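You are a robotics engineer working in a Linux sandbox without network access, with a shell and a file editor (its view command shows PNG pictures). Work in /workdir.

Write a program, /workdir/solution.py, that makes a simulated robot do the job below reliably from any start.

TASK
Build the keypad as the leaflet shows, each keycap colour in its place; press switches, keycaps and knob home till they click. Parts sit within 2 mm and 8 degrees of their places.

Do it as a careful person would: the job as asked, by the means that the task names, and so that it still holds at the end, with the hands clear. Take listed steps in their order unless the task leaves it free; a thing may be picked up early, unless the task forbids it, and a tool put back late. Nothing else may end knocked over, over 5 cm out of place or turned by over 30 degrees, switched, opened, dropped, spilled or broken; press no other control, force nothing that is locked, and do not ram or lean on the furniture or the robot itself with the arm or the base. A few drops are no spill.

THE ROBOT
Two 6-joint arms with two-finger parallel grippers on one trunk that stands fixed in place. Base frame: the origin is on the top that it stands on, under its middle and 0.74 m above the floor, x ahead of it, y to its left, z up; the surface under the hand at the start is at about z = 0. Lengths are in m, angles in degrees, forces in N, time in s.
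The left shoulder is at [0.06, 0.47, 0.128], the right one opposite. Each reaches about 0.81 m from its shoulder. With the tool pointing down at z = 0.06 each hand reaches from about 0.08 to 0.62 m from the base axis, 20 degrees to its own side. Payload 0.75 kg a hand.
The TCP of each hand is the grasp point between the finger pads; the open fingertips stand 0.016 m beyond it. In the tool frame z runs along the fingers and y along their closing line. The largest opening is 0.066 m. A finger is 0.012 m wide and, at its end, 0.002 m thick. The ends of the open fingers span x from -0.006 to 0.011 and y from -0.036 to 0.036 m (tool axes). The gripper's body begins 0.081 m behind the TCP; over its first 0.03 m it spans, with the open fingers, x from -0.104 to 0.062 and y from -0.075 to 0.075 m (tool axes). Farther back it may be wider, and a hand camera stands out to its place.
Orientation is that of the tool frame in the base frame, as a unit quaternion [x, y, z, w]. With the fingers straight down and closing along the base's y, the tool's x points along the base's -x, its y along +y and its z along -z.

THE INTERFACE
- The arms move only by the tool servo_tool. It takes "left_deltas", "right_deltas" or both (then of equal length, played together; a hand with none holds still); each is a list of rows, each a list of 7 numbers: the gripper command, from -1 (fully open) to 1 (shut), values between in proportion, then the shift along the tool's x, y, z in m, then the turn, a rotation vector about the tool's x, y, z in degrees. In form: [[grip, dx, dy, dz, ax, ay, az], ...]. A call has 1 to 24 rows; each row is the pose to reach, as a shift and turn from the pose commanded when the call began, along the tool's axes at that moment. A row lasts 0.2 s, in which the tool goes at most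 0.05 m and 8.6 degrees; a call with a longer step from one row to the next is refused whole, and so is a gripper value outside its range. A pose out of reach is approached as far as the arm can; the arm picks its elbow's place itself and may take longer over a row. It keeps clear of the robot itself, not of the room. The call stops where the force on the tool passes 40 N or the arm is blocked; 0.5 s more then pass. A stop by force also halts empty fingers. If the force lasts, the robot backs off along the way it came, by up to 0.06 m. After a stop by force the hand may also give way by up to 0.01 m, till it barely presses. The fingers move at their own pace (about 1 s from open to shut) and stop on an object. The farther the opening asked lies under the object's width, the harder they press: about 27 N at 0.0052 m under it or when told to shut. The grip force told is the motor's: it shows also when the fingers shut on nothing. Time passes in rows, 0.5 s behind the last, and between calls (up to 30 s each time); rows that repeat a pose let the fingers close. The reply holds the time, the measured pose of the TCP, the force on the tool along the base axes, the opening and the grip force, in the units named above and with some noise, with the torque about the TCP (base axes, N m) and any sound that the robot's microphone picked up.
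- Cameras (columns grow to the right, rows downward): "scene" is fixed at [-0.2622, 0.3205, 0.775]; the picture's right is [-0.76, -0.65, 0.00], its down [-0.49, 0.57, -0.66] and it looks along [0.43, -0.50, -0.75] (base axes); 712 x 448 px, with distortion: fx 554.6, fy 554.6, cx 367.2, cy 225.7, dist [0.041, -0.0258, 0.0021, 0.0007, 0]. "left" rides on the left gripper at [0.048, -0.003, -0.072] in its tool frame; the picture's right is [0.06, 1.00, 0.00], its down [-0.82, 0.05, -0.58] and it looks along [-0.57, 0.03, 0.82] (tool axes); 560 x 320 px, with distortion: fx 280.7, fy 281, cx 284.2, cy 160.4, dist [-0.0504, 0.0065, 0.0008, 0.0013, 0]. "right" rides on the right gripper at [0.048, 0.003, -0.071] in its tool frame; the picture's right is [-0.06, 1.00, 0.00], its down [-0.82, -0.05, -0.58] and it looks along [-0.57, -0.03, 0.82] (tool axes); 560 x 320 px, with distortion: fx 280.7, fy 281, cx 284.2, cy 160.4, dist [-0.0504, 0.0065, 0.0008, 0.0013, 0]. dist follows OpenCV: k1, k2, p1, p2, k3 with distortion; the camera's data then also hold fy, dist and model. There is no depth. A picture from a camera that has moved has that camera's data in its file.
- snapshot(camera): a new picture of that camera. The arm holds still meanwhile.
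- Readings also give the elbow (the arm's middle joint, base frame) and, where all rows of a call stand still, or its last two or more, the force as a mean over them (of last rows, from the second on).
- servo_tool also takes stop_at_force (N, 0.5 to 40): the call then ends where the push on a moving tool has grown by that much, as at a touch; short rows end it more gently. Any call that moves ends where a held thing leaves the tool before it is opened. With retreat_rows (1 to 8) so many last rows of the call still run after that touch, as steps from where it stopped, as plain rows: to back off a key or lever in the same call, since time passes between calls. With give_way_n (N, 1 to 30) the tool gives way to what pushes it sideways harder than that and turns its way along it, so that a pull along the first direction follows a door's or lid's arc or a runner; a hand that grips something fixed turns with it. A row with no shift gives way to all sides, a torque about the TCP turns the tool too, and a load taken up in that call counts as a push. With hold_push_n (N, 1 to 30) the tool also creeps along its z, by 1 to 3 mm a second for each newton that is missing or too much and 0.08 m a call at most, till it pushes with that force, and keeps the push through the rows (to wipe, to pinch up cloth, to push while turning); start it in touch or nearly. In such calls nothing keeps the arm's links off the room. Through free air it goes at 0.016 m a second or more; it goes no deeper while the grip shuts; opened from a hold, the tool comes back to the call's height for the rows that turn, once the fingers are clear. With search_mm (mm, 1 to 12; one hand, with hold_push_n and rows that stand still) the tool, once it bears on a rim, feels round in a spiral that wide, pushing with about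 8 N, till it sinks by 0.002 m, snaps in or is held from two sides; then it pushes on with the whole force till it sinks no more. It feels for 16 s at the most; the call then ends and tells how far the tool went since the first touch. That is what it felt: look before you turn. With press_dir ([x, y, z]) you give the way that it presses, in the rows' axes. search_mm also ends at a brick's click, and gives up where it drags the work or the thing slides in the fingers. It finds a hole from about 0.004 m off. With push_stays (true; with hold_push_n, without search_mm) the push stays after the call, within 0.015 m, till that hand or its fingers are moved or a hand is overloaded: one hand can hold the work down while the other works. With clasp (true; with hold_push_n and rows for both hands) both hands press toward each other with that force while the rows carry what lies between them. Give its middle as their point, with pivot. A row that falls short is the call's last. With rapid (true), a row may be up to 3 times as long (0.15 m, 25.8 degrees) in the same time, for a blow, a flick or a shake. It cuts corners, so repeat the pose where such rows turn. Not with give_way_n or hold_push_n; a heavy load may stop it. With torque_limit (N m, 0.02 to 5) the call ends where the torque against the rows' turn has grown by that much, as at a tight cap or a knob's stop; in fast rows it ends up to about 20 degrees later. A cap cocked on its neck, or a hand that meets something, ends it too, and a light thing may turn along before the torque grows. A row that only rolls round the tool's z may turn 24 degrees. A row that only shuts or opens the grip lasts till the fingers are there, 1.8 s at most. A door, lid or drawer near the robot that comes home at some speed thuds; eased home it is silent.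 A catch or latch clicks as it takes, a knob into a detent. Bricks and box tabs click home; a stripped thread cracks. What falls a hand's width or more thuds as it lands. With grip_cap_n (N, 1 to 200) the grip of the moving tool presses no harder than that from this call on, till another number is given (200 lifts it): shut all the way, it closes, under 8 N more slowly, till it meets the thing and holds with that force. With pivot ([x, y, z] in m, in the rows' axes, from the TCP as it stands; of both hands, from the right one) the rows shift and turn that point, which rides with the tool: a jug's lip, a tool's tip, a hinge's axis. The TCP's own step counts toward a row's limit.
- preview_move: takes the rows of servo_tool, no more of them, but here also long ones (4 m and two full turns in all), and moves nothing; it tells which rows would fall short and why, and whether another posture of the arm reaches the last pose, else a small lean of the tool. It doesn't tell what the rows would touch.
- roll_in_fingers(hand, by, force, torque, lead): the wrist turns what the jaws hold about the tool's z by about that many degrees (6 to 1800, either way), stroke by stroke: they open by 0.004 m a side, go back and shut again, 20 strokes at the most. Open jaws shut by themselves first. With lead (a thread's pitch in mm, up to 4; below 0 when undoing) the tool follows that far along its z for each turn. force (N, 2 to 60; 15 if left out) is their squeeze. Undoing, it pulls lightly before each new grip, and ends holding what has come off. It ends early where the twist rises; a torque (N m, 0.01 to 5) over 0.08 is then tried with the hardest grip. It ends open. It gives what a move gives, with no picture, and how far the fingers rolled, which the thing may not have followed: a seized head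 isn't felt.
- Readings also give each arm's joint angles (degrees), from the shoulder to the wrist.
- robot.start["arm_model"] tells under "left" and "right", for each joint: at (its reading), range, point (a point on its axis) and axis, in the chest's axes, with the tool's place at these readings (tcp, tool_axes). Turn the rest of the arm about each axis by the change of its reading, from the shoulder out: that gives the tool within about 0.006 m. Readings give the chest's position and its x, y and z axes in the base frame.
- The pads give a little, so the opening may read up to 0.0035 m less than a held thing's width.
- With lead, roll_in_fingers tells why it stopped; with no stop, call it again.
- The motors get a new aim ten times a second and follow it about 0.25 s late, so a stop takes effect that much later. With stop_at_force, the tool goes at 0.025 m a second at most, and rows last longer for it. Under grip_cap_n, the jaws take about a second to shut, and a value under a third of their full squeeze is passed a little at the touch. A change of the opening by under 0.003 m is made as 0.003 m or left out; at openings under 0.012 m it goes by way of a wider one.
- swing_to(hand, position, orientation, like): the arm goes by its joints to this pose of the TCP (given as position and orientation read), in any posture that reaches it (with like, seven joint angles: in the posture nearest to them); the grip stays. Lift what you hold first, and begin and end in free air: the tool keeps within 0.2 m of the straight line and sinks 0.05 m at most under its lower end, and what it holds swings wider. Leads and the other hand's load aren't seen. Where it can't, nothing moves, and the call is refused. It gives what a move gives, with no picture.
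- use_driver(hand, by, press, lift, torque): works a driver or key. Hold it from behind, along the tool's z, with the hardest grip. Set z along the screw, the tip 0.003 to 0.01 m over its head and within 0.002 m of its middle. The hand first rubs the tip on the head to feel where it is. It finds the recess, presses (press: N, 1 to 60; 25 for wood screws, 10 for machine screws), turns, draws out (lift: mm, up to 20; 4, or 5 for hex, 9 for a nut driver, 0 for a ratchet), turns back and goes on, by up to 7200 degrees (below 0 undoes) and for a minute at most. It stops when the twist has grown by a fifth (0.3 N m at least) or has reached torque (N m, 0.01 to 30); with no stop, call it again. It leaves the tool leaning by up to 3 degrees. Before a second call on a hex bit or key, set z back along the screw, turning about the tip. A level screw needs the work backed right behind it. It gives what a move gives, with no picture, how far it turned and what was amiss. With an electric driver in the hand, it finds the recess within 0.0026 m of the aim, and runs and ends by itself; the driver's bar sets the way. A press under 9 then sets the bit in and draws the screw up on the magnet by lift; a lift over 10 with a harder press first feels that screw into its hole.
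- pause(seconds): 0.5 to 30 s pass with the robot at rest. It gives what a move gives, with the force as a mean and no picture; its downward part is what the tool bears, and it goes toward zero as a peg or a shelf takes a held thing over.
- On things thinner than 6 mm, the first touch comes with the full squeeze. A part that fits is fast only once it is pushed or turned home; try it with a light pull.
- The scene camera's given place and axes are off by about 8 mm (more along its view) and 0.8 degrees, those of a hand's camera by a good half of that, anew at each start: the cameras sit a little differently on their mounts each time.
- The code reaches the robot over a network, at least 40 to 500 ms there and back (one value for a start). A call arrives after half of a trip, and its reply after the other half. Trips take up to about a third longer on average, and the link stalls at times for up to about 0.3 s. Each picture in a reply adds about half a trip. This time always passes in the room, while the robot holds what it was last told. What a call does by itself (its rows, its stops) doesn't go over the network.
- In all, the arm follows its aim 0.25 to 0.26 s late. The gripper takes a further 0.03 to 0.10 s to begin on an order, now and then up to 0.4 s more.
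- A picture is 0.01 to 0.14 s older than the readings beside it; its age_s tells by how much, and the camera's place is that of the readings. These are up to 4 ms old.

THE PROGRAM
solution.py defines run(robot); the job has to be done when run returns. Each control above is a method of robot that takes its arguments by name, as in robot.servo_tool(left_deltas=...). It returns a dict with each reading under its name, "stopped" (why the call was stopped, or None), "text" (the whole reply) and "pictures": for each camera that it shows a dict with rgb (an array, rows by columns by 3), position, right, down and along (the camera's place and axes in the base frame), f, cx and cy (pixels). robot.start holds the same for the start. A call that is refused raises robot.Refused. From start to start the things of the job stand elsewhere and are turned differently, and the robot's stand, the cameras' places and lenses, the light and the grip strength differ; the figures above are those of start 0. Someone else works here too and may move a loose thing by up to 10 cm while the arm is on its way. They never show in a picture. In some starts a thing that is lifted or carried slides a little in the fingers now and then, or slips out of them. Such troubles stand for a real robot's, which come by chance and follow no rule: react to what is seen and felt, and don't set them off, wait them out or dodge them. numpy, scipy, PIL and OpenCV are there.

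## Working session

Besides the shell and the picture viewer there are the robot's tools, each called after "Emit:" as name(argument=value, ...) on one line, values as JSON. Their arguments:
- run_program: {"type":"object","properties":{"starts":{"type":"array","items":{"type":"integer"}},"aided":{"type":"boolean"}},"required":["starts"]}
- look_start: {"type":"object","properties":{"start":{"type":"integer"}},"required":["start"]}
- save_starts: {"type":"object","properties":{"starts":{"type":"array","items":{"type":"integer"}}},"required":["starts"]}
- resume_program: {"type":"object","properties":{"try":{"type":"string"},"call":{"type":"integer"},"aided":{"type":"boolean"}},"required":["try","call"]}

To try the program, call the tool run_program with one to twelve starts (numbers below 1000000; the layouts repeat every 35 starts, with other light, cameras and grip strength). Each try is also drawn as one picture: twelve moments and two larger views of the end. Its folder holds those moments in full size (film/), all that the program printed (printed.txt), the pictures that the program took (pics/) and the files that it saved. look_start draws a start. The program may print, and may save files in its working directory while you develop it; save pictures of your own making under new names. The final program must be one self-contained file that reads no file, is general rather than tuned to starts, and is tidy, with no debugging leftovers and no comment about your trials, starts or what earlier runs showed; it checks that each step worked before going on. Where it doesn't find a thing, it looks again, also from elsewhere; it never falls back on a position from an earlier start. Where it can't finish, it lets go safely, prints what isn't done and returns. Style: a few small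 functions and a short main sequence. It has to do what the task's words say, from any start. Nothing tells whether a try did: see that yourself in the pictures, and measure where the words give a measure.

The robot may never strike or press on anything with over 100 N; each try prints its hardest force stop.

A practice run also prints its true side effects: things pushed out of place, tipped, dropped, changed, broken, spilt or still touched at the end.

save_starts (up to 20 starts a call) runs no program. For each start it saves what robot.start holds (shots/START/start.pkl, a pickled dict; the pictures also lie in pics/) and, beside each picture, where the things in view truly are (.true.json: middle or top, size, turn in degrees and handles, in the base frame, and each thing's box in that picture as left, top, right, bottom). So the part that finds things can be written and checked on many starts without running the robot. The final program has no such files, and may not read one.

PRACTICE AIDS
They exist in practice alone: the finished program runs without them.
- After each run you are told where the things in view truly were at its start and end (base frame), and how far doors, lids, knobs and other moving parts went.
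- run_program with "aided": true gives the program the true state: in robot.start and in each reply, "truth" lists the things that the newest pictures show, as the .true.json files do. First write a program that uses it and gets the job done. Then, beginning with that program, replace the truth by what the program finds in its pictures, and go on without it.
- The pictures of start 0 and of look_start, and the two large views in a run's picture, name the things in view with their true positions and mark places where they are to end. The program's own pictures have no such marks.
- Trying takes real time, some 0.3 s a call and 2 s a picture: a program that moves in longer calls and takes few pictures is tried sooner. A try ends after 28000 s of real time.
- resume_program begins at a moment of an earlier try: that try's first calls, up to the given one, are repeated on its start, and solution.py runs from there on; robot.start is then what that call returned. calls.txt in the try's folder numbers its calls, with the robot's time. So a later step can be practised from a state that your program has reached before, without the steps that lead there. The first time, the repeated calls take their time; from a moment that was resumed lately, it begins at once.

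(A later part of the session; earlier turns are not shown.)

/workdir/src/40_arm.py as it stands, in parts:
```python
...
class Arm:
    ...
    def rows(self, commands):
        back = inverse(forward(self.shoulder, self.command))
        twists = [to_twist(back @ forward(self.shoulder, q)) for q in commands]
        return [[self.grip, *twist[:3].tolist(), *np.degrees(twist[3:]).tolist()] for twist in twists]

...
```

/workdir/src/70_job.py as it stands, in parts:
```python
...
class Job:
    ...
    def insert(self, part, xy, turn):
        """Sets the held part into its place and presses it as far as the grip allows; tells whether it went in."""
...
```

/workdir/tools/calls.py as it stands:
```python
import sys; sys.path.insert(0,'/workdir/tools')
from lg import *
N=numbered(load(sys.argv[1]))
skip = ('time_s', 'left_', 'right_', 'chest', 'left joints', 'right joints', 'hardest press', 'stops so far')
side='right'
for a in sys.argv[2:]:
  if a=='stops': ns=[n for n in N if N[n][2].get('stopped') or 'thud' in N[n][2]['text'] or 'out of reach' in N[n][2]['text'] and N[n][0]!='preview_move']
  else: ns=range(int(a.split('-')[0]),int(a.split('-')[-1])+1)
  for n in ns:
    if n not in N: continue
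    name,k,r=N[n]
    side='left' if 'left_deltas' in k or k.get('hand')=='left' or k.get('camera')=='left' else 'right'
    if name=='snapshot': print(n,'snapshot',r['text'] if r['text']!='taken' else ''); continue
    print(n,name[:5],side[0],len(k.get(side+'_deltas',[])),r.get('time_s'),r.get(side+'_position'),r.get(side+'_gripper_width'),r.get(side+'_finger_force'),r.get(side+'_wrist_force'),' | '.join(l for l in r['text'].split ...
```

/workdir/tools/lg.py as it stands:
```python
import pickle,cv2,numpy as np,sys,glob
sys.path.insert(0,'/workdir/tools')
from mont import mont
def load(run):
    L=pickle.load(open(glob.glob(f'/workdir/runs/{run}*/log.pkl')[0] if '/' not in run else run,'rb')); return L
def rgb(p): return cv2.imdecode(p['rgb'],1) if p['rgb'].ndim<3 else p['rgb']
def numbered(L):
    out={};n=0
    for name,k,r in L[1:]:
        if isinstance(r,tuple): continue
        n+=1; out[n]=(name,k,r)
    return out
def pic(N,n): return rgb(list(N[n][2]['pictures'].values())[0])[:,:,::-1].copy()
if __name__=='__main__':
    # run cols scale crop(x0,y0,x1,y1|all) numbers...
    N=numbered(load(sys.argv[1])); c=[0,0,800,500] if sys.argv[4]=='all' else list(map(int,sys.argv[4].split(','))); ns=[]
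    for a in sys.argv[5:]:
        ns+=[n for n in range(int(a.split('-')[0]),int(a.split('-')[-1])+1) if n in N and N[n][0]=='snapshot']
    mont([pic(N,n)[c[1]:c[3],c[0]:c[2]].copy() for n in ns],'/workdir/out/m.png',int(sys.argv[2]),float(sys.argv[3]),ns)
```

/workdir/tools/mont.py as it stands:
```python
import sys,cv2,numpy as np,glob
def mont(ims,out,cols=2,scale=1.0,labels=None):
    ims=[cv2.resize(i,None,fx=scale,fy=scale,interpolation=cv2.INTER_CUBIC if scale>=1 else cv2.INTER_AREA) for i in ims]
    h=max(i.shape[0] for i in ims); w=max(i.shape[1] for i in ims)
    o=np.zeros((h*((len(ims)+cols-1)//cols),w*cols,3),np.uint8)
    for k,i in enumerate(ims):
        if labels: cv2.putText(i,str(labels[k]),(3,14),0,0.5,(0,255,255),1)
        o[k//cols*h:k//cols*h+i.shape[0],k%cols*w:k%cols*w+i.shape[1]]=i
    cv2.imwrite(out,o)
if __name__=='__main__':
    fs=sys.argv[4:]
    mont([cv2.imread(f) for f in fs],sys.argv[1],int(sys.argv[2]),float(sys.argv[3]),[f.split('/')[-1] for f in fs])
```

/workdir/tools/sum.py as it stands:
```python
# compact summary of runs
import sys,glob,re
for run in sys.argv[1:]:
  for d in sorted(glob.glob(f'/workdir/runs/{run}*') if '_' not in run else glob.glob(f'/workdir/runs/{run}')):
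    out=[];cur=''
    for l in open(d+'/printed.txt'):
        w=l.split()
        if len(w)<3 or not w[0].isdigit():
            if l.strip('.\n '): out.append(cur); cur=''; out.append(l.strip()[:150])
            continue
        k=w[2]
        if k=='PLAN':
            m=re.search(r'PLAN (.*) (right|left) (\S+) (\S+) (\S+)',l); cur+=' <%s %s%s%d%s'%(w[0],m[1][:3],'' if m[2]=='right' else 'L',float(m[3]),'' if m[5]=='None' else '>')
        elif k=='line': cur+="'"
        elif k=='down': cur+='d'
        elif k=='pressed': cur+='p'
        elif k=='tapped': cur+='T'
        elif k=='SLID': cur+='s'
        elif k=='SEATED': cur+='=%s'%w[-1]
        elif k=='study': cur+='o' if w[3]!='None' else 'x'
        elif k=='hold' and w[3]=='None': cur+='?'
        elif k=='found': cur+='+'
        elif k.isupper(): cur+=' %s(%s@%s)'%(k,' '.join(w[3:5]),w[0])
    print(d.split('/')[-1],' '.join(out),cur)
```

```bash
cd /workdir; python tools/sum.py 023; for s in 0 5 6 8 9 12 13 14; do echo == $s; python tools/calls.py 023_start$s stops | cut -c1-200 | head -12; done
```

```text
023_start0  oooo+++++++++++++++ <42 swiL0ooooo''dp=1 <85 swiL0'''''dp''T'T=1 <146 swiL-8''''''dp=1 <179 swi0>'' <198 swiL-8'''''''dp'T=0 <249 swi0>' <266 swiL-8''''''''sdp''''T=1 <322 swi-15>' <339 swiL-8''''''sd'd'd'''dp'd'dp <417 swiL-9> <425 swiL-15'''''dp'T=1 <468 redL0x LOST(red keycap@472) <472 red0>' <489 redL-15'''''sdp''T'T'T=1+++ <600 yel-35>' <618 yelL-8'''''dp=1 <657 gre-22>' <675 greL-8'''''sd'dp=1 <716 bluL0x LOST(blue keycap@720) <720 bluL-22'''dp=1 <748 whiL0x LOST(white keycap@752) <752 whiL0o LOST(white keycap@758) <758 whi0>' <775 whiL-8''''''dp=1 <810 purL-15'''dp''T=1 <854 kno-29''''d'''''sd''d'dsp'T=1
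023_start12  oooo+++++++++++++ <45 swi0x LOST(switch@49) <49 swi0''''d=1 <74 swi0''d'''dp''T=1 <121 swi-22'''dp=1 <149 swi-15''''d''''dp'T=1 <200 swi29''''dp=1+++ <239 swi0''dp=1 <263 red0''dp=1 <287 yel0''''''dp=1 <321 gre0''dp=1 <346 blu0'''dp=1 <372 whi-8'''''dp=1 <402 pur0''dp=1 <426 kno0'''dp=1
023_start13  oooo++++++++++++++ <43 swi0'''dp=1 <71 swi0'''''''''d=1 <106 swi-8''dps''d'dp'''dp''dp''dp <189 swi-10> <198 swi0''d=1 <219 swi-8'''dp''''dp'''sd'dp'dp''dp <308 swi-4> <317 swi-8''dp''''dp'dp'dp'dp'd <396 swi-6> <405 swi-8''dp'T'T'T=0 <460 swi-29''''sdp'T''T'T=1 <522 swi-35'''''dp'dp'dp''''''d'dp''''dp <615 swi-32> <624 swi0''''d''''''dp'''''d'dp'T=0 <708 red0''''dp=1 <739 yel0''''dp=1 <768 gre0''''dp=1 <797 blu-15'''sds?p LOST(blue keycap@828) STUCK(the blue@900) <901 whi-8'''''dp=1 <932 pur0''''dp=1 <960 kno0o LOST(knob@966)+ <969 kno0x LOST(knob@973)+ <976 kno0'''''''''''sd <1013 kno23> <1020 kno0'''''sds?p LOST(knob@1056) STUCK(the knob@1126)
023_start14  oooo++++++++++++++++ <43 swi0''d'''''dp=1 <83 swi0''''''''dp=1 <120 swi0'''dp=1 <147 swiL-8ooooo'''''dp=1 <197 swi-29'''dp'T''T=1 <256 swiL-29>' <274 swi0'''''''d'dp=1 <317 red0'''''dp=1 <348 yel0''dp=1 <373 gre0'''''''sd'dp=1 <414 blu0''dp=1 <439 whi0''dp=1 <463 pur-22''sdp'T=0 <507 kno-8'''sdp'T'T'T=1
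023_start5  oooo+++++++++++++++ <43 swi0'''d=1 <66 swi0'''d''''dp=1 <105 swi0''''dp=1 <133 swi0x LOST(switch@137) <137 swi-8'''''dp=1 <168 swi-15''''dp'T=1+ <219 swi0''''''dp'T'T=0 <286 red-22''dp=1 <311 yel0''dp=1 <336 gre0''dp=1 <361 blu0''dp=1 <385 whi0'''d'dp=1 <419 pur0''dp=1 <444 kno0'''''s?ds'sds?p'''T=1
023_start6  oooo+++++++++++++ <43 swi-15'''''dp'T=1 <89 swi-8'''sdp''''d'''dp'T''T=1 <178 swi-8''''dp=1 <209 swi-22' <222 swi-21> <230 swi-22' <243 swi-21> <251 swi-22'''''''''''sd <289 swi-11> <297 swi-22' <310 swi-21> <318 swi-22'''''''dsp <353 swi-7> <361 swi-22'''''dp'T=1 <404 swiL-15ooxoo'''dp'T=1 <463 swiL-15''''''dp'''T=1 <513 red-15''sdp=1 <540 yel-8'''dp=1 <572 gre-8''dp=1 <602 blu-35''dp=1 <627 whi-29''''dp=1 <658 pur-22''dsp=1 <689 kno-8''''dp'T=1
023_start8  oooo++++++++++++++ <43 swi0'''d'''dp=1 <81 swi0'''dp=1 <109 swi0'''d=1 <132 swi0''dp=1 <156 swi0'''dp'T=1 <192 swi0'''''dp=1 <223 red0''dp=1 <248 yel0''dp=1 <273 gre0''dp=1 <299 bluL0>ooooox LOST(blue keycap@322)++ <347 bluL-8>x LOST(blue keycap@352)+ <377 bluL-8>x LOST(blue keycap@382)+ <407 bluL-8>x LOST(blue keycap@412)+ STUCK(the blue@466) <467 whi0''dp=1 <494 pur-15''dp=1 <518 kno0'''sdsp'T=1
023_start9  oooo++++++++++++++ <43 swi-8x LOST(switch@47) <47 swi-8''''dp'T=1 <85 swi0'''dp'T=1 <121 swi0'''d=1 <144 swi-22''dp'''dp'''dp'dp'''dp'dp <234 swi-19> <241 swi0''d=1 <262 swi43''''dp''T=1++ <315 swi0''dp=1 <340 red-8''dp=1 <364 yel0'''''dp=1 <395 gre0'''d=1 <418 blu0''dp=1 <445 whi-8'''dp=1 <472 pur0''dp=1 <497 kno0'''s?dp'T=1
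== 0
== 5
== 6
== 8
== 9
== 12
== 13
141 servo r 9 260.4 [0.2379, -0.323, 0.0324] 0.015 6.3 [-0.4, -2.6, 3.3] stopped in row 8 (right hand): the force on the tool passed its limit at 44 N (the readings are from after the stop); the comma
159 servo r 3 286.7 [0.2376, -0.3229, 0.0324] 0.0145 24.4 [-0.6, -2.8, 2.6] stopped in row 3 (right hand): the force on the tool passed its limit at 42 N (the readings are from after the stop); the co
181 servo r 9 319.1 [0.237, -0.3228, 0.0322] 0.0152 7.6 [-0.1, -2.4, 2.6] stopped in row 9 (right hand): the force on the tool passed its limit at 42 N (the readings are from after the stop); the comm
255 servo r 3 441.1 [0.174, -0.3239, 0.0335] 0.0145 24.1 [0.2, -4.0, 5.6] stopped in row 3 (right hand): the force on the tool passed its limit at 44 N (the readings are from after the stop); the comm
274 servo r 9 470.1 [0.1743, -0.3213, 0.034] 0.015 6.2 [-0.4, -2.9, 5.2] stopped in row 7 (right hand): the force on the tool passed its limit at 42 N (the readings are from after the stop); the comma
286 servo r 9 486.4 [0.1745, -0.3216, 0.0342] 0.0147 7.1 [-0.9, -2.7, 4.6] stopped in row 7 (right hand): the force on the tool passed its limit at 40 N (the readings are from after the stop); the com
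300 servo r 9 506.4 [0.1745, -0.3216, 0.0341] 0.0147 7.2 [-1.0, -2.4, 4.9] stopped in row 6 (right hand): the force on the tool passed its limit at 46 N (the readings are from after the stop); the com
308 servo r 6 517.0 [0.1745, -0.3237, 0.0675] 0.015 7.8 [-0.8, 3.3, 1.2] the right upper arm leant on something, up to 43 N | stopped in row 6 (right hand): the arm was blocked (upper arm on something
335 servo r 3 560.1 [0.1743, -0.3243, 0.0333] 0.0147 24.1 [0.7, -3.3, 7.1] stopped in row 3 (right hand): the force on the tool passed its limit at 47 N (the readings are from after the stop); the com
359 servo r 9 597.2 [0.1744, -0.3245, 0.0334] 0.015 7.7 [-0.8, -3.1, 5.1] stopped in row 8 (right hand): the force on the tool passed its limit at 43 N (the readings are from after the stop); the comm
371 servo r 9 613.5 [0.1748, -0.3244, 0.0334] 0.0152 6.7 [0.7, -3.1, 5.2] stopped in row 8 (right hand): the force on the tool passed its limit at 41 N (the readings are from after the stop); the comm
385 servo r 3 631.2 [0.1751, -0.3239, 0.0336] 0.0145 24.8 [0.3, -3.2, 5.0] stopped in row 2 (right hand): the force on the tool passed its limit at 46 N (the readings are from after the stop); the com
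== 14
```

```bash
cd /workdir && for s in 0 5 6 8 9 12 13 14; do echo == $s; grep -B1 -A4 "SLID" runs/023_start$s/printed.txt | awk '/SLID/{print prev "   ==>  " $0} {prev=substr($0,1,50)}'; done; awk '$1>=106 && $1<=192' runs/023_start13/printed.txt | grep -v "case"
```

```text
== 0
 295  566.7 line [ 0.32 -0.1  -0.58]   ==>   297  569.3 SLID 0.98 [-0.02  0.01  2.19] rpy [ 0.1  16.45  0.36]
 365  701.2 line [ 0.02 -0.03 -0.02]   ==>   367  703.9 SLID 0.87 [ 0.53 -0.68  1.93] rpy [ 0.28 -2.17 -2.17]
 512  969.0 line [ 0.58 -0.73  1.05]   ==>   514  971.6 SLID 0.82 [3.15 0.89 0.24] rpy [ -0.26 -12.54   0.19]
 698 1338.7 line [ 0.07 -0.19 -0.45]   ==>   700 1341.4 SLID 0.67 [-1.26 -0.07  2.61] rpy [0.09 6.18 0.03]
 890 1690.8 line [-0.56  0.24 -1.72]   ==>   892 1693.4 SLID 1.00 [-0.98  0.02  0.25] rpy [-0.02 -1.93 -0.03]
 913 1730.6   push 25 [ 1.9 27.3 23.3] None   ==>   915 1732.8 SLID 0.63 [-8.21  0.2   9.6 ] rpy [ 0.02 -2.67 -0.16]
== 5
 465  829.2 line [0.27 0.63 0.29]   ==>   467  832.0 SLID None [0. 0. 0.] rpy [0. 0. 0.]
 467  832.0 down [ 3.39 -0.51 27.28] [1.7 1.9 9.3]   ==>   470  836.1 SLID 1.00 [-3.11 -0.06  2.33] rpy [-0.21 20.34 -0.04]
 472  841.2 line [-0.29  0.17 -0.15]   ==>   474  843.9 SLID 1.00 [-2.35 -0.06  1.85] rpy [-0.15 14.06  0.  ]
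 481  857.0   push 35 [14.  22.8 19.3] None   ==>   483  858.9 SLID None [0. 0. 0.] rpy [0. 0. 0.]
== 6
 107  198.7 line [0.43 0.46 1.6 ]   ==>   109  201.2 SLID 0.82 [1.47 1.2  0.92] rpy [-0.39 -3.23  3.41]
 285  485.0 line [-0.35  0.1   1.47]   ==>   287  487.5 SLID 0.82 [-1.44  0.05  3.23] rpy [ 0.17 10.6   2.75]
 349  595.2   push 15 [-3.6  0.4 13. ] None   ==>   351  596.9 SLID 0.95 [-0.85  0.2   1.14] rpy [-0.04 14.4  -0.68]
 530  912.7 line [0.57 0.42 0.87]   ==>   532  915.1 SLID 0.97 [0.24 0.16 1.07] rpy [ 0.14  4.74 -0.01]
 683 1152.6   push 30 [18.9  9.  17.4] None   ==>   685 1154.5 SLID 0.96 [-0.64 -0.22  0.29] rpy [ 0.22  8.92 -0.45]
== 8
 535  798.1 line [-0.48 -0.4  -1.54]   ==>   537  800.5 SLID 0.92 [-1.11 -0.05 -0.12] rpy [-0.05  6.88 -0.01]
 544  810.9   push 35 [ 4.6  7.  17.2] None   ==>   546  812.1 SLID 0.63 [3.24 0.03 9.86] rpy [ 0.15 -3.93  0.08]
== 9
 514  718.6 line [-0.21 -0.27  0.24]   ==>   516  720.9 SLID None [0. 0. 0.] rpy [0. 0. 0.]
== 12
== 13
 126  236.1 pressed 0 [-0.21  0.4  17.52]   ==>   129  239.4 SLID 0.89 [ 1.06 -0.79 -0.34] rpy [ 0.12 -4.14  0.14]
 266  457.6 line [ 0.24 -0.25  0.4 ]   ==>   268  460.2 SLID 0.92 [ 0.26 -0.4   3.4 ] rpy [ 0.07  1.85 -1.93]
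 481  785.4 line [-0.25 -0.3  -0.96]   ==>   483  788.0 SLID 0.95 [-1.33 -0.68  1.85] rpy [ 0.11  6.81 -0.38]
 814 1333.8 line [0.27 0.26 0.11]   ==>   816 1336.4 SLID 0.89 [3.71 1.28 1.05] rpy [ -0.09 -11.21   0.18]
 822 1345.8   push 30 [-6.4 10.6 19.7] None   ==>   824 1347.0 SLID None [0. 0. 0.] rpy [0. 0. 0.]
1009 1719.4 line [ 0.85 -0.14  0.97]   ==>  1011 1722.0 SLID 0.85 [-2.77  0.08  4.46] rpy [ 0.27 23.69 -0.02]
1041 1774.9 line [0.32 0.01 0.47]   ==>  1043 1777.5 SLID 0.89 [-2.86  0.17  3.92] rpy [ 0.19 17.62 -0.08]
1050 1788.3   push 35 [11.1  3.  22.4] None   ==>  1052 1789.7 SLID None [0. 0. 0.] rpy [0. 0. 0.]
== 14
 398  634.3 line [0.4  1.94 0.8 ]   ==>   400  636.8 SLID 0.99 [-0.67 -0.1   1.25] rpy [0.03 6.88 0.27]
 478  744.7 line [ 0.03  0.31 -0.28]   ==>   480  747.2 SLID 0.97 [ 0.4  -0.02  1.63] rpy [0.06 6.53 0.25]
 525  816.1 line [-0.5  -0.2   0.28]   ==>   527  818.6 SLID 0.86 [-0.35  0.08 -0.03] rpy [0.36 2.62 0.04]
 106  200.3 gap 0.92 [ 0.26  0.03  0.38  0.02 -0.48  0.37]
 106  200.3 SEATED switch 1
 106  200.3 PLAN switch right -8.00 0.83 None 0.00
 108  206.3 confirm 0.86 [ 0.78 -2.15 -0.18] switch
 110  208.6 confirm 0.85 [0.11 0.11 0.8 ] switch
 112  213.5 line [ 0.46 -0.04 -0.34]
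 113  215.6 grasp [-2.52 -0.2   2.55] rpy [ 0.12 -0.46  0.17] 15.40
 115  217.2 hold 0.92 [ 1.03 -0.03  0.97] rpy [ 0.01  0.87 -0.11] 15.40
 117  223.2 hold 0.87 [ 1.05 -0.04  1.37] rpy [-0.01  0.96 -0.08] 15.40
 119  226.1 hold 0.86 [ 1.02 -0.04  1.54] rpy [-0.02  0.99 -0.17] 15.40
 121  230.0 line [0.22 0.39 0.37]
 123  232.6 hold 0.68 [1.01 0.   1.85] rpy [-0.04  1.3  -0.28] 15.20
 123  232.6 down [-0.17  0.49 16.87] [-0.5 -3.7 35.8] 0
 124  234.7   push 5 [-2.2 -3.8 32.3] None
 126  236.1 hold 0.76 [0.96 0.08 2.11] rpy [-0.06  1.61 -0.41] 14.50
 126  236.1 pressed 0 [-0.21  0.4  17.52]
 129  239.4 SLID 0.89 [ 1.06 -0.79 -0.34] rpy [ 0.12 -4.14  0.14]
 129  239.4 hold 0.89 [ 1.06 -0.79 -0.34] rpy [ 0.12 -4.14  0.14] 15.00
 131  243.7 line [ 0.46 -0.63  0.42]
 133  247.7 line [-0.55 -0.14  0.13]
 135  250.3 hold 0.84 [ 1.43 -0.8  -0.46] rpy [ 0.05 -4.31  0.11] 15.20
 135  250.3 down [ 0.19  0.91 17.41] [-1.4 -5.3 30.2] 0
 138  253.8 hold 0.88 [ 1.51 -0.82 -0.54] rpy [-0.05 -4.2   0.01] 15.00
 140  258.1 line [0.27 0.04 0.78]
 142  260.4 hold 0.86 [ 1.59 -0.86 -0.6 ] rpy [-0.23 -4.26 -0.05] 15.00
 142  260.4 down [ 0.4   0.31 17.51] [-0.4 -2.6  3.3] 0
 143  262.5   push 5 [-1.7  1.3  4. ] None
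 144  263.9   push 10 [-4.  -0.2  7.9] None
 145  265.3   push 15 [ 1.6  3.8 14.6] None
 147  266.6 hold 0.84 [ 1.6  -0.87 -0.65] rpy [-0.29 -4.18 -0.17] 14.50
 147  266.6 pressed 0 [ 0.68  0.59 17.38]
 150  269.9 hold 0.88 [ 1.63 -0.88 -0.75] rpy [-0.37 -4.15 -0.21] 15.00
 152  274.1 line [-0.36  0.62 -0.1 ]
 154  278.0 line [1.57 0.68 1.68]
 156  281.9 line [-0.26  0.1   0.27]
 158  284.5 hold 0.87 [ 1.66 -0.88 -0.68] rpy [-0.42 -4.24 -0.2 ] 15.00
 158  284.5 down [ 0.32  0.33 17.02] [-0.7 -3.2 35.5] 0
 159  286.7   push 5 [-0.6 -2.8  2.6] stopped in row 3 (right hand): the force on the tool passed its limit at 42 N (the readings are from after the stop); the commanded pose is now the measured one
 161  287.7 hold 0.84 [ 1.69 -0.85 -0.63] rpy [-0.39 -4.31 -0.22] 14.50
 161  287.7 pressed 0 [ 0.34  0.56 17.32]
 164  291.5 hold 0.88 [ 1.64 -0.86 -0.57] rpy [-0.44 -4.23 -0.23] 15.00
 166  295.8 line [ 0.42 -0.7  -0.73]
 168  299.6 line [ 0.2  -0.48 -0.56]
 170  302.2 hold 0.85 [ 1.66 -0.84 -0.52] rpy [-0.43 -4.34 -0.26] 14.70
 170  302.2 down [ 0.28  0.06 17.25] [ 0.6 -3.2 31. ] 0
 171  304.3   push 5 [ 1.2 -1.3 34.7] None
 173  305.5 hold 0.87 [ 1.61 -0.84 -0.49] rpy [-0.44 -4.26 -0.3 ] 14.50
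 173  305.5 pressed 0 [ 0.87  0.25 17.83]
 176  308.8 hold 0.88 [ 1.61 -0.85 -0.48] rpy [-0.49 -4.23 -0.33] 15.00
 178  312.9 line [-0.61  0.62 -0.88]
 180  316.6 line [-0.56  0.17  1.  ]
 182  319.1 hold 0.86 [ 1.76 -0.81 -0.44] rpy [-0.51 -4.1  -0.35] 15.20
 182  319.1 down [-0.2   0.26 17.53] [-0.1 -2.4  2.6] 0
 183  321.3   push 5 [ 1.9  1.7 12. ] None
 184  322.7   push 10 [ 1.7  3.9 14.2] None
 185  324.1   push 15 [ 0.9  4.1 18.6] None
 187  325.2 hold 0.86 [ 1.83 -0.8  -0.52] rpy [-0.56 -3.99 -0.36] 14.50
 187  325.2 pressed 0 [-0.16  0.05 17.54]
 189  328.8 PLAN switch right -10.38 1.92 [ 270. -180.    0.] rpy [0. 0. 0.] None
```

```bash
cd /workdir && grep "down\|pressed\|PLAN\|gap\|grasp\|tapped" runs/023_start13/printed.txt | awk '$1<106 || $1>189 && $1<720' | cut -c1-90; python tools/lg.py 023_start13 4 2 200,40,370,190 115-126 142 215 235 238 241
```

```text
  43   96.1 PLAN switch right 0.00 0.47 None 0.00
  52  113.7 grasp [ 0.39 -0.34  1.32] rpy [-0.14  0.19  0.23] 15.20
  62  129.7 down [ 0.75 -0.13 12.89] [0.1 2.  8.8] 0
  67  135.8 pressed 1 [ 0.88  0.05 11.69]
  71  141.0 gap 0.88 [-0.1   0.26  0.34  0.59 -0.23 -1.11]
  71  141.0 PLAN switch right 0.00 0.67 None 0.00
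  82  161.9 grasp [ 1.6   0.36 -0.24] rpy [ 0.21 -0.02  0.1 ] 14.00
 102  195.6 down [-0.17  0.18 13.66] [-2.2 -2.4 18.4] 1
 198  343.6 PLAN switch right 0.00 0.58 None 0.00
 205  356.8 grasp [ 0.16 -1.13  1.02] rpy [ 0.03  0.01 -0.16] 14.30
 215  373.6 down [-0.34  0.1  14.91] [-1.9  0.2 17.4] 1
 219  378.2 gap 0.95 [ 0.34  0.11  0.14  0.14 -0.16 -0.05]
 219  378.2 PLAN switch right -8.00 1.04 None 0.00
 226  393.3 grasp [-0.05 -1.94  0.98] rpy [ 0.14 -0.03 -0.08] 15.20
 238  414.0 down [-0.1  -0.15 15.17] [-5.3 -3.9 36.9] 0
 241  417.1 pressed 0 [-0.17 -0.39 15.54]
 254  439.1 down [-0.23 -0.41 15.38] [-1.9 -5.5 36.3] 0
 257  442.2 pressed 0 [-0.33 -0.42 15.64]
 268  460.2 down [ 0.53  0.92 18.69] [-3.7 -6.5 33.3] 0
 275  470.1 down [-0.25  0.41 19.03] [-0.4 -2.9  5.2] 0
 280  476.1 pressed 0 [-0.28  0.63 19.32]
 287  486.4 down [ 0.02  0.5  19.36] [-0.9 -2.7  4.6] 0
 292  492.7 pressed 0 [-0.04  0.84 19.59]
 301  506.4 down [-0.07  0.46 19.74] [-1.  -2.4  4.9] 0
 306  512.3 pressed 0 [-0.21  0.86 19.88]
 308  517.0 PLAN switch right -4.16 1.93 [ 270. -180.    0.] rpy [0. 0. 0.] None
 317  532.0 PLAN switch right -8.00 0.97 None 0.00
 324  543.2 grasp [ 0.39 -1.19  2.58] rpy [-0.04 -0.11 -0.34] 15.40
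 334  558.2 down [-0.23 -0.28 15.81] [ -4.3 -10.1  31.8] 0
 337  561.1 pressed 0 [-0.27 -0.25 16.15]
 350  583.5 down [-0.34 -0.46 16.16] [-6.4 -6.5 32.8] 0
 353  586.8 pressed 0 [-0.35 -0.27 16.37]
 360  597.2 down [-0.34 -0.29 16.33] [-0.8 -3.1  5.1] 0
 365  603.2 pressed 0 [-0.5  -0.53 16.31]
 372  613.5 down [ 0.34 -0.02 16.36] [ 0.7 -3.1  5.2] 0
 377  619.4 pressed 0 [ 0.4  -0.13 16.85]
 384  629.5 down [ 0.56  0.06 16.68] [-1.9 -8.3 37.9] 0
 387  632.3 pressed 0 [ 0.55 -0.05 17.4 ]
 394  642.1 down [-0.    1.22 17.54] [-1.7 -3.   5.8] 0
 396  645.9 PLAN switch right -6.14 1.94 [ 270. -180.    0.] rpy [0. 0. 0.] None
 405  660.9 PLAN switch right -8.00 0.97 None 0.00
 412  671.7 grasp [ 0.48 -0.4   1.02] rpy [-0.05 -0.01  0.28] 15.20
 422  686.6 down [ 1.72 -0.23 13.73] [ 0.7  1.5 18.8] 0
 427  692.8 pressed 0 [ 1.84  0.15 14.05]
 431  698.1 gap 0.61 [-0.11  0.22  0.48  0.23 -0.41 -0.53]
 437  711.0 tapped 0 [-0.08  0.32 -1.8 ] rpy [ 0.16 -0.32 -0.05]
 441  715.1 gap 0.62 [-0.1   0.15  1.9   0.02 -0.34  0.05]
 447  727.4 tapped 0 [-0.33  0.15 -1.92] rpy [0.07 0.13 0.04]
 451  731.5 gap 0.62 [-0.2   0.19  2.23 -0.58 -0.02 -0.6 ]
 457  744.0 tapped 0 [ 0.66 -0.25 -1.75] rpy [-0.02  0.01 -0.08]
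 460  748.0 PLAN switch right -29.00 2.52 None 0.00
 469  764.6 grasp [-0.1   0.36 -0.38] rpy [-0.05 -0.08 -0.12] 15.20
 483  788.0 down [-1.44 -1.54 15.57] [ 1.  -3.2 13.8] 0
 488  794.9 pressed 0 [-1.18 -1.63 14.95]
 492  799.6 gap 0.76 [ 0.21  0.01  8.98 -0.07 -0.06 -0.08]
 496  809.2 tapped 1 [ 0.1   0.8  -0.67] rpy [-0.23  0.18  0.19]
 500  813.2 gap 0.71 [0.39 0.02 7.63 0.04 0.29 0.61]
 509  831.1 tapped 0 [-2.01  1.34 -0.57] rpy [-0.51 -0.34 -0.27]
 513  835.1 gap 0.80 [ 0.45 -0.    8.57 -0.02  0.22  0.45]
 519  847.3 tapped 0 [-0.15  0.63 -0.72] rpy [-0.1  -0.12 -0.3 ]
 522  851.6 PLAN switch right -35.00 2.87 None 0.00
 529  866.4 grasp [-1.76 -0.45  1.98] rpy [0.09 0.01 0.13] 15.40
 546  896.1 down [-0.18  0.3  16.86] [ 2.3 -5.3 22.9] 0
 549  899.6 pressed 0 [-0.22  0.24 16.98]
 556  910.2 down [ 0.12  0.11 16.66] [ 2.6 -8.6 29. ] 0
 559  913.8 pressed 0 [ 0.15  0.15 16.88]
 566  924.8 down [-0.74  0.07 17.  ] [ 0.6 -3.8 22.4] 0
 570  929.6 pressed 0 [-0.61  0.28 17.25]
 587  958.6 down [ 1.29  0.73 16.96] [-3.9 -4.8 25.9] 0
 594  968.6 down [ 0.12 -0.44 17.04] [-1.3 -3.9 25.9] 0
 597  972.2 pressed 0 [ 0.09 -0.21 17.28]
 610  993.5 down [-0.36  0.1  16.97] [ 0.3 -4.9 31.6] 0
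 613  997.1 pressed 0 [-0.44  0.25 17.28]
 615 1000.8 PLAN switch right -32.66 2.60 [ 270. -180.    0.] rpy [0. 0. 0.] None
 624 1016.0 PLAN switch right 0.00 0.70 None 0.00
 631 1029.8 grasp [-1.56 -0.61 -0.09] rpy [ 0.09 -0.28  0.21] 14.00
 645 1054.3 down [ 1.44  1.33 17.75] [-9.1 -2.7 28.2] 0
 662 1083.5 down [ 0.72  0.23 17.02] [-10.5  -6.7  32. ] 0
 665 1086.6 pressed 0 [-0.12 -0.2  17.57]
 680 1113.0 down [ 1.6   1.08 18.39] [-0.5 -2.4  5.4] 0
 687 1123.2 down [ 0.07 -0.16 13.72] [-2.9  1.3 15.1] 0
 692 1129.4 pressed 0 [ 0.08 -0.22 13.61]
 696 1134.7 gap 0.91 [ 0.3  -0.2  -0.22  0.06 -0.16  0.84]
 704 1150.2 tapped 0 [0.34 0.44 0.57] rpy [-0.45  0.23  0.42]
 708 1154.2 gap 0.88 [ 0.36 -0.08 -0.37  0.14 -0.18  0.09]
 708 1154.2 PLAN red keycap right 0.00 0.73 None 0.00
 717 1172.3 grasp [-0.69 -0.2   1.17] rpy [ 0.11 -0.02  0.  ] 16.80
```

View /workdir/out/m.png

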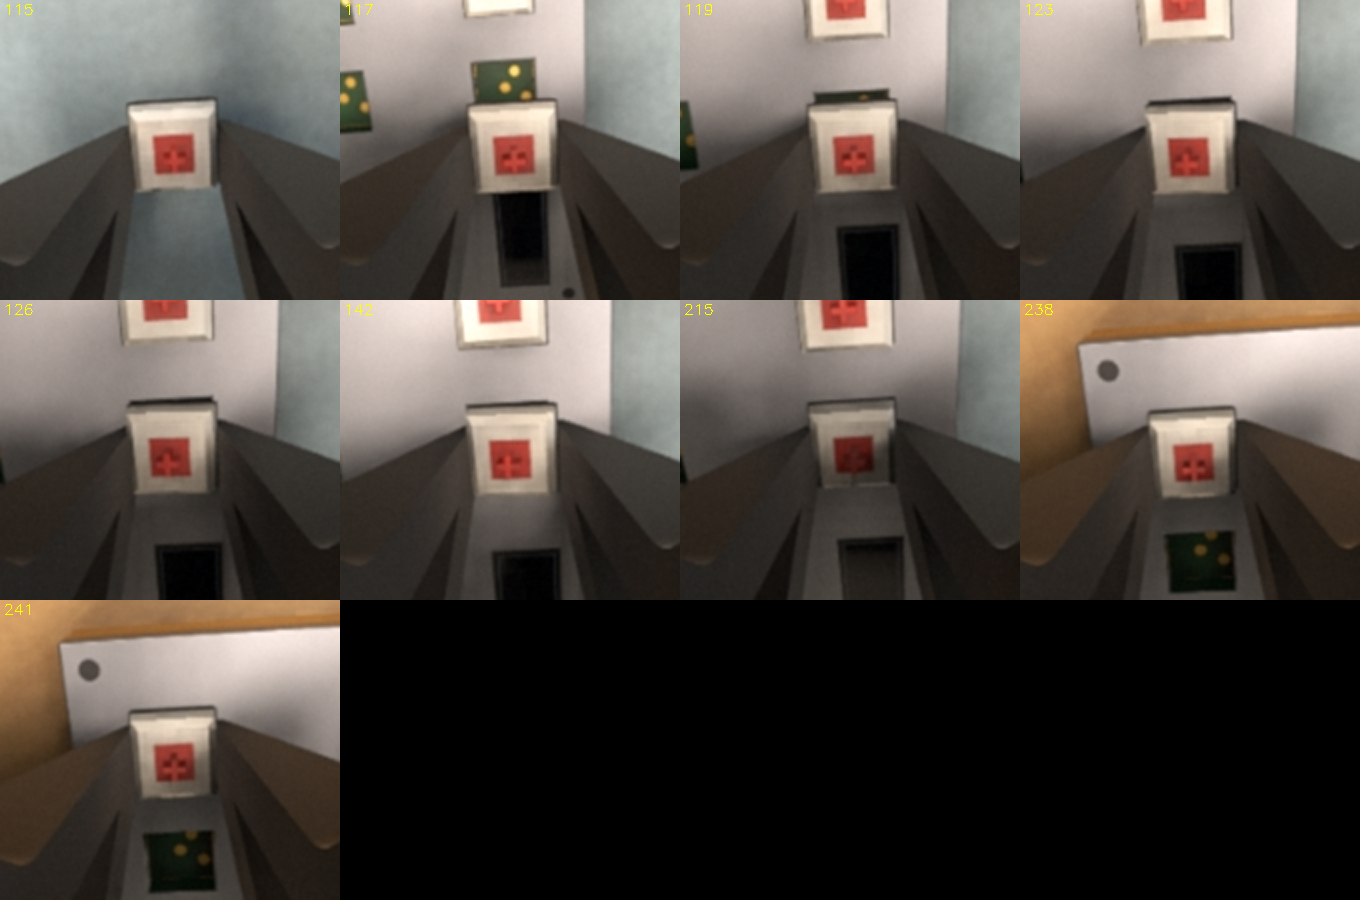

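```bash
cd /workdir && python tools/calls.py 023_start13 111-114 224-227 322-325; python - <<'E'
import sys,glob,re; sys.path.insert(0,'tools')
from lg import *
np.set_printoptions(suppress=True,precision=2,linewidth=200)
for d in sorted(glob.glob('runs/02[03]*')):
    N=numbered(load(d.split('/')[1])); out=[]; last={}; hold=[]
    for n,(name,k,r) in N.items():
        if name!='servo_tool': continue
        side='left' if 'left_deltas' in k else 'right'; rows=k[side+'_deltas']; p=np.array(r[side+'_position'])*1000
        if len(rows)==1 and side in last and np.abs(rows[0][1:]).max()<1e-6:
            (out if rows[0][0]==1 and r[side+'_gripper_width']>0.01 else hold).append(np.r_[p-last[side][0],r['time_s']-last[side][1]])
        last[side]=(p,r['time_s'])
    out=np.array(out);hold=np.array(hold); print(d,len(out),out.mean(0),out.std(0),'| other still calls',len(hold),hold.mean(0),hold.std(0))
E
```

```text
111 servo r 7 211.3 [0.2375, 0.0772, 0.0285] 0.0283 0.0 [0.4, 5.5, 5.8] 
112 servo r 7 213.5 [0.2371, 0.076, 0.0219] 0.0283 0.0 [1.5, 3.8, 4.2] 
113 servo r 1 215.6 [0.2365, 0.074, 0.0187] 0.0154 4.7 [-6.3, -20.7, 0.2] 
114 servo r 4 217.2 [0.2364, 0.0732, 0.0374] 0.0154 4.7 [-0.5, -1.8, -7.6] 
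224 servo r 6 389.1 [0.3003, 0.0292, 0.0295] 0.0253 0.1 [1.0, 2.7, 5.8] 
225 servo r 8 391.5 [0.2984, 0.0281, 0.0213] 0.0253 0.0 [2.8, 5.6, 3.8] 
226 servo r 1 393.3 [0.297, 0.0283, 0.0195] 0.0152 7.0 [-0.1, -2.3, 4.7] 
227 servo r 4 394.9 [0.2972, 0.0276, 0.0392] 0.0152 6.8 [-0.8, -2.8, -7.7] 
322 servo r 7 539.0 [0.2861, -0.1812, 0.0269] 0.0283 0.0 [2.9, 2.0, 6.1] 
323 servo r 7 541.2 [0.2844, -0.1828, 0.0197] 0.0283 0.1 [1.5, 1.4, 4.9] 
324 servo r 1 543.2 [0.284, -0.1828, 0.0173] 0.0154 4.4 [1.0, -0.7, 6.6] 
325 servo r 4 544.8 [0.2847, -0.1841, 0.0369] 0.0154 5.0 [-1.5, -0.4, -8.0] 
runs/020_start0 10 [-0.15  0.34 -0.85  1.34] [0.7  0.68 0.6  0.07] | other still calls 15 [-0.25  0.07  0.41  8.27] [ 0.79  0.32  0.68 22.55]
runs/020_start22 14 [-0.19 -0.09 -0.53  1.31] [0.15 0.33 0.31 0.12] | other still calls 34 [0.07 0.03 0.46 7.24] [ 0.42  0.33  0.71 31.31]
runs/020_start29 4 [-0.03  0.   -0.12  1.32] [0.18 0.12 0.13 0.22] | other still calls 12 [0.23 0.28 0.47 2.15] [0.32 0.37 0.46 1.8 ]
runs/020_start3 13 [-0.17 -0.03 -0.49  1.12] [0.33 0.25 0.29 0.08] | other still calls 28 [0.03 0.09 0.63 8.83] [ 0.39  0.48  0.9  37.48]
runs/020_start5 6 [ 0.03  0.17 -0.53  1.38] [0.24 0.48 0.5  0.09] | other still calls 12 [ 0.   -0.1   0.18  2.08] [0.22 0.36 0.26 1.94]
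runs/020_start7 14 [-0.14 -0.11 -0.61  1.21] [0.31 0.43 0.37 0.08] | other still calls 22 [-0.15 -0.14  0.26 14.25] [ 0.51  0.51  0.49 57.44]
runs/023_start0 21 [-0.18  0.07 -0.78  1.95] [0.53 0.51 1.15 0.18] | other still calls 48 [ 0.09 -0.1   0.57  4.1 ] [ 0.56  0.41  1.05 12.86]
runs/023_start12 13 [-0.35 -0.14 -1.07  2.06] [0.57 0.45 0.81 0.27] | other still calls 22 [ 0.18 -0.03  0.42  1.7 ] [0.37 0.43 0.76 1.5 ]
runs/023_start13 18 [-0.16 -0.3  -1.44  1.91] [0.59 0.71 0.78 0.12] | other still calls 39 [0.1  0.23 0.34 1.98] [0.51 0.41 0.61 1.36]
runs/023_start14 14 [-0.16  0.01 -0.92  1.81] [0.49 0.52 0.68 0.22] | other still calls 33 [0.05 0.16 0.74 9.1 ] [ 0.5   0.46  0.9  40.85]
runs/023_start5 13 [-0.32 -0.27 -1.29  2.07] [0.42 0.59 0.98 0.18] | other still calls 25 [0.05 0.14 0.58 2.06] [0.36 0.58 0.82 1.4 ]
runs/023_start6 18 [-0.26 -0.13 -1.45  1.93] [0.43 0.63 0.72 0.26] | other still calls 38 [ 0.08  0.12  1.34 19.56] [  0.62   0.55   1.73 109.27]
runs/023_start8 12 [-0.27 -0.11 -1.69  1.66] [0.3  0.45 0.96 0.1 ] | other still calls 26 [ 0.    0.06  0.27 18.47] [ 0.43  0.4   1.   83.44]
runs/023_start9 14 [-0.46 -0.11 -1.48  1.76] [0.52 0.42 0.65 0.24] | other still calls 26 [0.11 0.19 0.27 1.61] [0.39 0.53 1.   1.38]
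```

```bash
cd /workdir && grep -l "search_mm" runs/*/solution.py tools/*.py; grep -h "search_mm\|hold_push" tools/*.py | head; cat tools/held.py | head -40; head -c 900 shots/3/pics/*right.true.json
```

```text
runs/011_start10/solution.py
runs/011_start11/solution.py
runs/011_start26/solution.py
runs/011_start34/solution.py
tools/x2.py
        if a<=n<=b: print('%3d'%n,name[:5],'%2d'%len(rows),'S' if 'hold_push_n' in k else ' ','q',(q1/DEG)[:3].round(),'moved',np.clip((q1-q)/DEG,-9,9),'lag',(q1-c1)/DEG)
            r = robot.servo_tool(right_deltas=[[arm.grip, 0, 0, 0, 0, 0, 0]] * 4, hold_push_n={'switch': 15, 'keycap': 22, 'knob': 25}[name], search_mm=2.5); arm.read(r); arm.command = arm.q - arm.lag(arm.q, np.zeros(6))
import sys,pickle,glob; sys.path.insert(0,'/workdir/tools')
from lg import *
exec(''.join(open(f).read() for f in sorted(glob.glob('/workdir/src/*.py'))))
np.set_printoptions(suppress=True,linewidth=200,precision=2)
def held(run):
    for name,n,tilt,im,f,c,d,clear,view,mount,hold,width in pickle.load(open(f'/workdir/out/held_{run}.pkl','rb')):
        s=Shot.__new__(Shot); s.image=im.astype(np.float32); s.focal,s.centre,s.distortion,s.clear,s._maps=f,c,d,clear,None
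        yield name,n,tilt,s,view,mount,hold,width
if __name__=='__main__':
    g=np.arange(-10,10,.0625)+.03125; X,Y=np.meshgrid(g,g); acc={}
    for run in ('017_start1','017_start2'):
        for name,n,tilt,s,view,*_ in held(run):
            z=16 if name=='knob' else 11.1 if name=='switch' else 10; k=1.5 if name=='knob' else 1
            acc.setdefault(name,[]).append(sample(s.image,s.project(apply(view,np.stack([k*Y,k*X,np.full_like(X,z)],-1)*MM))))
    ims=[]
    for k,v in acc.items():
        im=np.mean(v,0).clip(0,255).astype(np.uint8)[:,:,::-1].copy()
        for t in range(0,320,16): im[t,:6]=0; im[:6,t]=0
        im[160,:12]=255; im[:12,160]=255
        ims.append(im)
    mont(ims,'/workdir/out/m.png',4,1,list(acc))
    pickle.dump({k:np.mean(v,0) for k,v in acc.items()},open('/workdir/out/tops.pkl','wb'))
{"time_s": 0.0, "things": [{"name": "keypad case", "centre": [0.288, -0.032, 0.016], "size": [0.132, 0.078, 0.032], "yaw": -32.0, "tilt": 0, "foot_top_z": [0.0, 0.032], "box": [450, -8, 558, 64]}, {"name": "key switch", "centre": [0.413, 0.144, 0.008], "size": [0.016, 0.016, 0.015], "yaw": -107.0, "tilt": 0, "foot_top_z": [0.0, 0.015]}, {"name": "red keycap", "centre": [0.358, -0.349, 0.005], "size": [0.018, 0.018, 0.01], "yaw": 13.0, "tilt": 0, "foot_top_z": [0.0, 0.01], "box": [264, 53, 279, 69]}, {"name": "key switch", "centre": [0.079, -0.114, 0.008], "size": [0.016, 0.016, 0.015], "yaw": 42.0, "tilt": 0, "foot_top_z": [0.0, 0.015]}, {"name": "yellow keycap", "centre": [0.291, -0.199, 0.005], "size": [0.018, 0.018, 0.01], "yaw": 129.0, "tilt": 0, "foot_top_z": [0.0, 0.01], "box": [373, -5, 393, 16]}, {"name": "key switch", "centre": [0.248, -0.282, 0.008], "size": [0.016, 0.016, 0.01
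```

```bash
cd /workdir && grep -h -i "search\|felt\|spiral\|since the first" runs/011*/printed.txt | cut -c1-330 | head -14; awk '$1>=219 && $1<=243' runs/023_start13/printed.txt; sed -n 1,9p runs/023_start13/printed.txt
```

```text
  70.6 search F [-2.6 -3.9  0.9] w 0.0145 32.7 the right tool went since the first touch: [-0.0006, -0.001, -0.0042] | stopped in row 4 (right hand): it sank and bears again, or is held from two sides; the commanded pose is now the measured one
  88.9 search F [ 3.1 17.3 10.1] w 0.0145 32.9 the right tool went since the first touch: [0.0015, 0.0025, 0.0003]
 119.9 search F [-1.4 -2.6  0.4] w 0.0145 32.8 the right tool went since the first touch: [0.0017, 0.0, -0.0039] | stopped in row 4 (right hand): it sank and bears again, or is held from two sides; the commanded pose is now the measured one
 138.0 search F [ 1.1 11.  10.8] w 0.0145 33.4 the right tool went since the first touch: [0.0, -0.0014, 0.0001]
 177.1 search F [11.  18.7 14.5] w 0.0145 33.1 the right tool went since the first touch: [-0.0008, -0.0001, -0.0016]
 194.6 search F [ 1.1  5.3 18.9] w 0.0145 32.6 the right tool went since the first touch: [0.0004, 0.0002, -0.0001]
 222.9 search F [3.6 6.2 2.9] w 0.0166 32.7 the right tool went since the first touch: [0.0043, 0.0073, -0.0059] | heard: snap | stopped in row 4 (right hand): it sank and bears again, or is held from two sides; the commanded pose is now the measured one
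 249.1 search F [ 7.2 13.   5.9] w 0.0166 33.1 the right tool went since the first touch: [-0.0004, 0.0, -0.0022] | heard: snap, snap | stopped in row 4 (right hand): it sank and bears again, or is held from two sides; the commanded pose is now the measured one
 273.8 search F [-5.1 -6.2 -0.7] w 0.0166 32.5 the right tool went since the first touch: [-0.0002, -0.0004, -0.0009] | heard: snap | stopped in row 4 (right hand): it sank and bears again, or is held from two sides; the commanded pose is now the measured one
 306.3 search F [ 0.7 -1.3  2.5] w 0.0247 33.7 the right tool went since the first touch: [0.0006, 0.0042, -0.0081] | stopped in row 4 (right hand): it sank and bears again, or is held from two sides; the commanded pose is now the measured one
 324.4 search F [-18.  -20.1  14.4] w 0.0242 33.1 the right tool went since the first touch: [0.0002, 0.0006, -0.0003]
  69.9 search F [-3.2  5.5 10.1] w 0.0146 32.9 the right tool went since the first touch: [0.0, 0.0002, -0.0007]
  87.2 search F [ 0.6  0.7 10. ] w 0.0146 33.0 the right tool went since the first touch: [-0.0013, 0.0016, -0.0023]
 124.2 search F [-4.3 -3.7 10.5] w 0.0146 32.4 the right tool went since the first touch: [0.0007, -0.0002, -0.0016]
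 219  378.2 case 0.83 172 [-0.07  0.07  0.12]
 219  378.2 gap 0.95 [ 0.34  0.11  0.14  0.14 -0.16 -0.05]
 219  378.2 SEATED switch 1
 219  378.2 PLAN switch right -8.00 1.04 None 0.00
 221  383.8 confirm 0.82 [ 2.14 -2.88 -0.34] switch
 223  386.5 confirm 0.83 [ 0.17 -0.03  0.42] switch
 225  391.5 line [-0.5  -0.43  0.28]
 226  393.3 grasp [-0.05 -1.94  0.98] rpy [ 0.14 -0.03 -0.08] 15.20
 228  394.9 hold 0.91 [ 0.45 -0.01  1.31] rpy [ 0.    0.74 -0.1 ] 15.20
 230  400.7 hold 0.87 [0.42 0.01 1.66] rpy [ 0.04  0.92 -0.26] 15.20
 230  400.7 case 0.84 169 [-0.41  0.21 -0.16]
 232  403.6 hold 0.86 [0.37 0.02 1.83] rpy [ 0.07  1.04 -0.28] 15.20
 232  403.6 case 0.81 153 [0.4  0.07 0.  ]
 234  407.7 line [ 0.43  1.31 -0.77]
 236  411.3 line [ 0.26  0.22 -0.04]
 238  414.0 hold 0.88 [ 0.46 -0.07  1.89] rpy [ 0.06  1.12 -0.32] 15.20
 238  414.0 case 0.86 152 [ 0.07 -0.13 -0.24]
 238  414.0 down [-0.1  -0.15 15.17] [-5.3 -3.9 36.9] 0
 239  416.0   push 5 [-7.2 -2.5 33.1] None
 241  417.1 hold 0.90 [ 0.44 -0.08  2.  ] rpy [ 0.03  1.21 -0.31] 14.50
 241  417.1 case 0.81 142 [ 0.22 -0.06 -0.04]
 241  417.1 pressed 0 [-0.17 -0.39 15.54]
  33   59.6 spot case 213 [ 228.61 -351.03    0.  ] rpy [  0.     0.   -34.43]
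  35   68.9 study 0.95 298 [-0.08 -0.84  0.27  4.84  1.05 -2.76 -1.52 -2.49 -0.07]
  37   73.4 study 0.96 269 [-0.01 -0.34 -0.1   4.9   0.98 -2.82 -1.4  -2.92 -0.24]
  40   84.1 study 0.93 255 [-0.2  -0.68  0.16  4.92  0.96 -2.44 -1.02 -2.94 -0.49]
  42   87.6 study 0.93 279 [-0.18 -0.8   0.27  4.89  0.91 -2.37 -1.4  -2.8  -0.54]
  42   87.6 spot case 189 [ 234.34 -340.32    0.  ] rpy [  0.     0.   -35.31]
  42   87.6 spot case 167 [ 238.37 -331.01    0.  ] rpy [  0.     0.   -34.93]
  42   87.6 leaflet 0.11 [ 452. -188.    0.] rpy [ 0.  0. -3.]
  42   87.6 wall 0.46 -572.00 38.00
```

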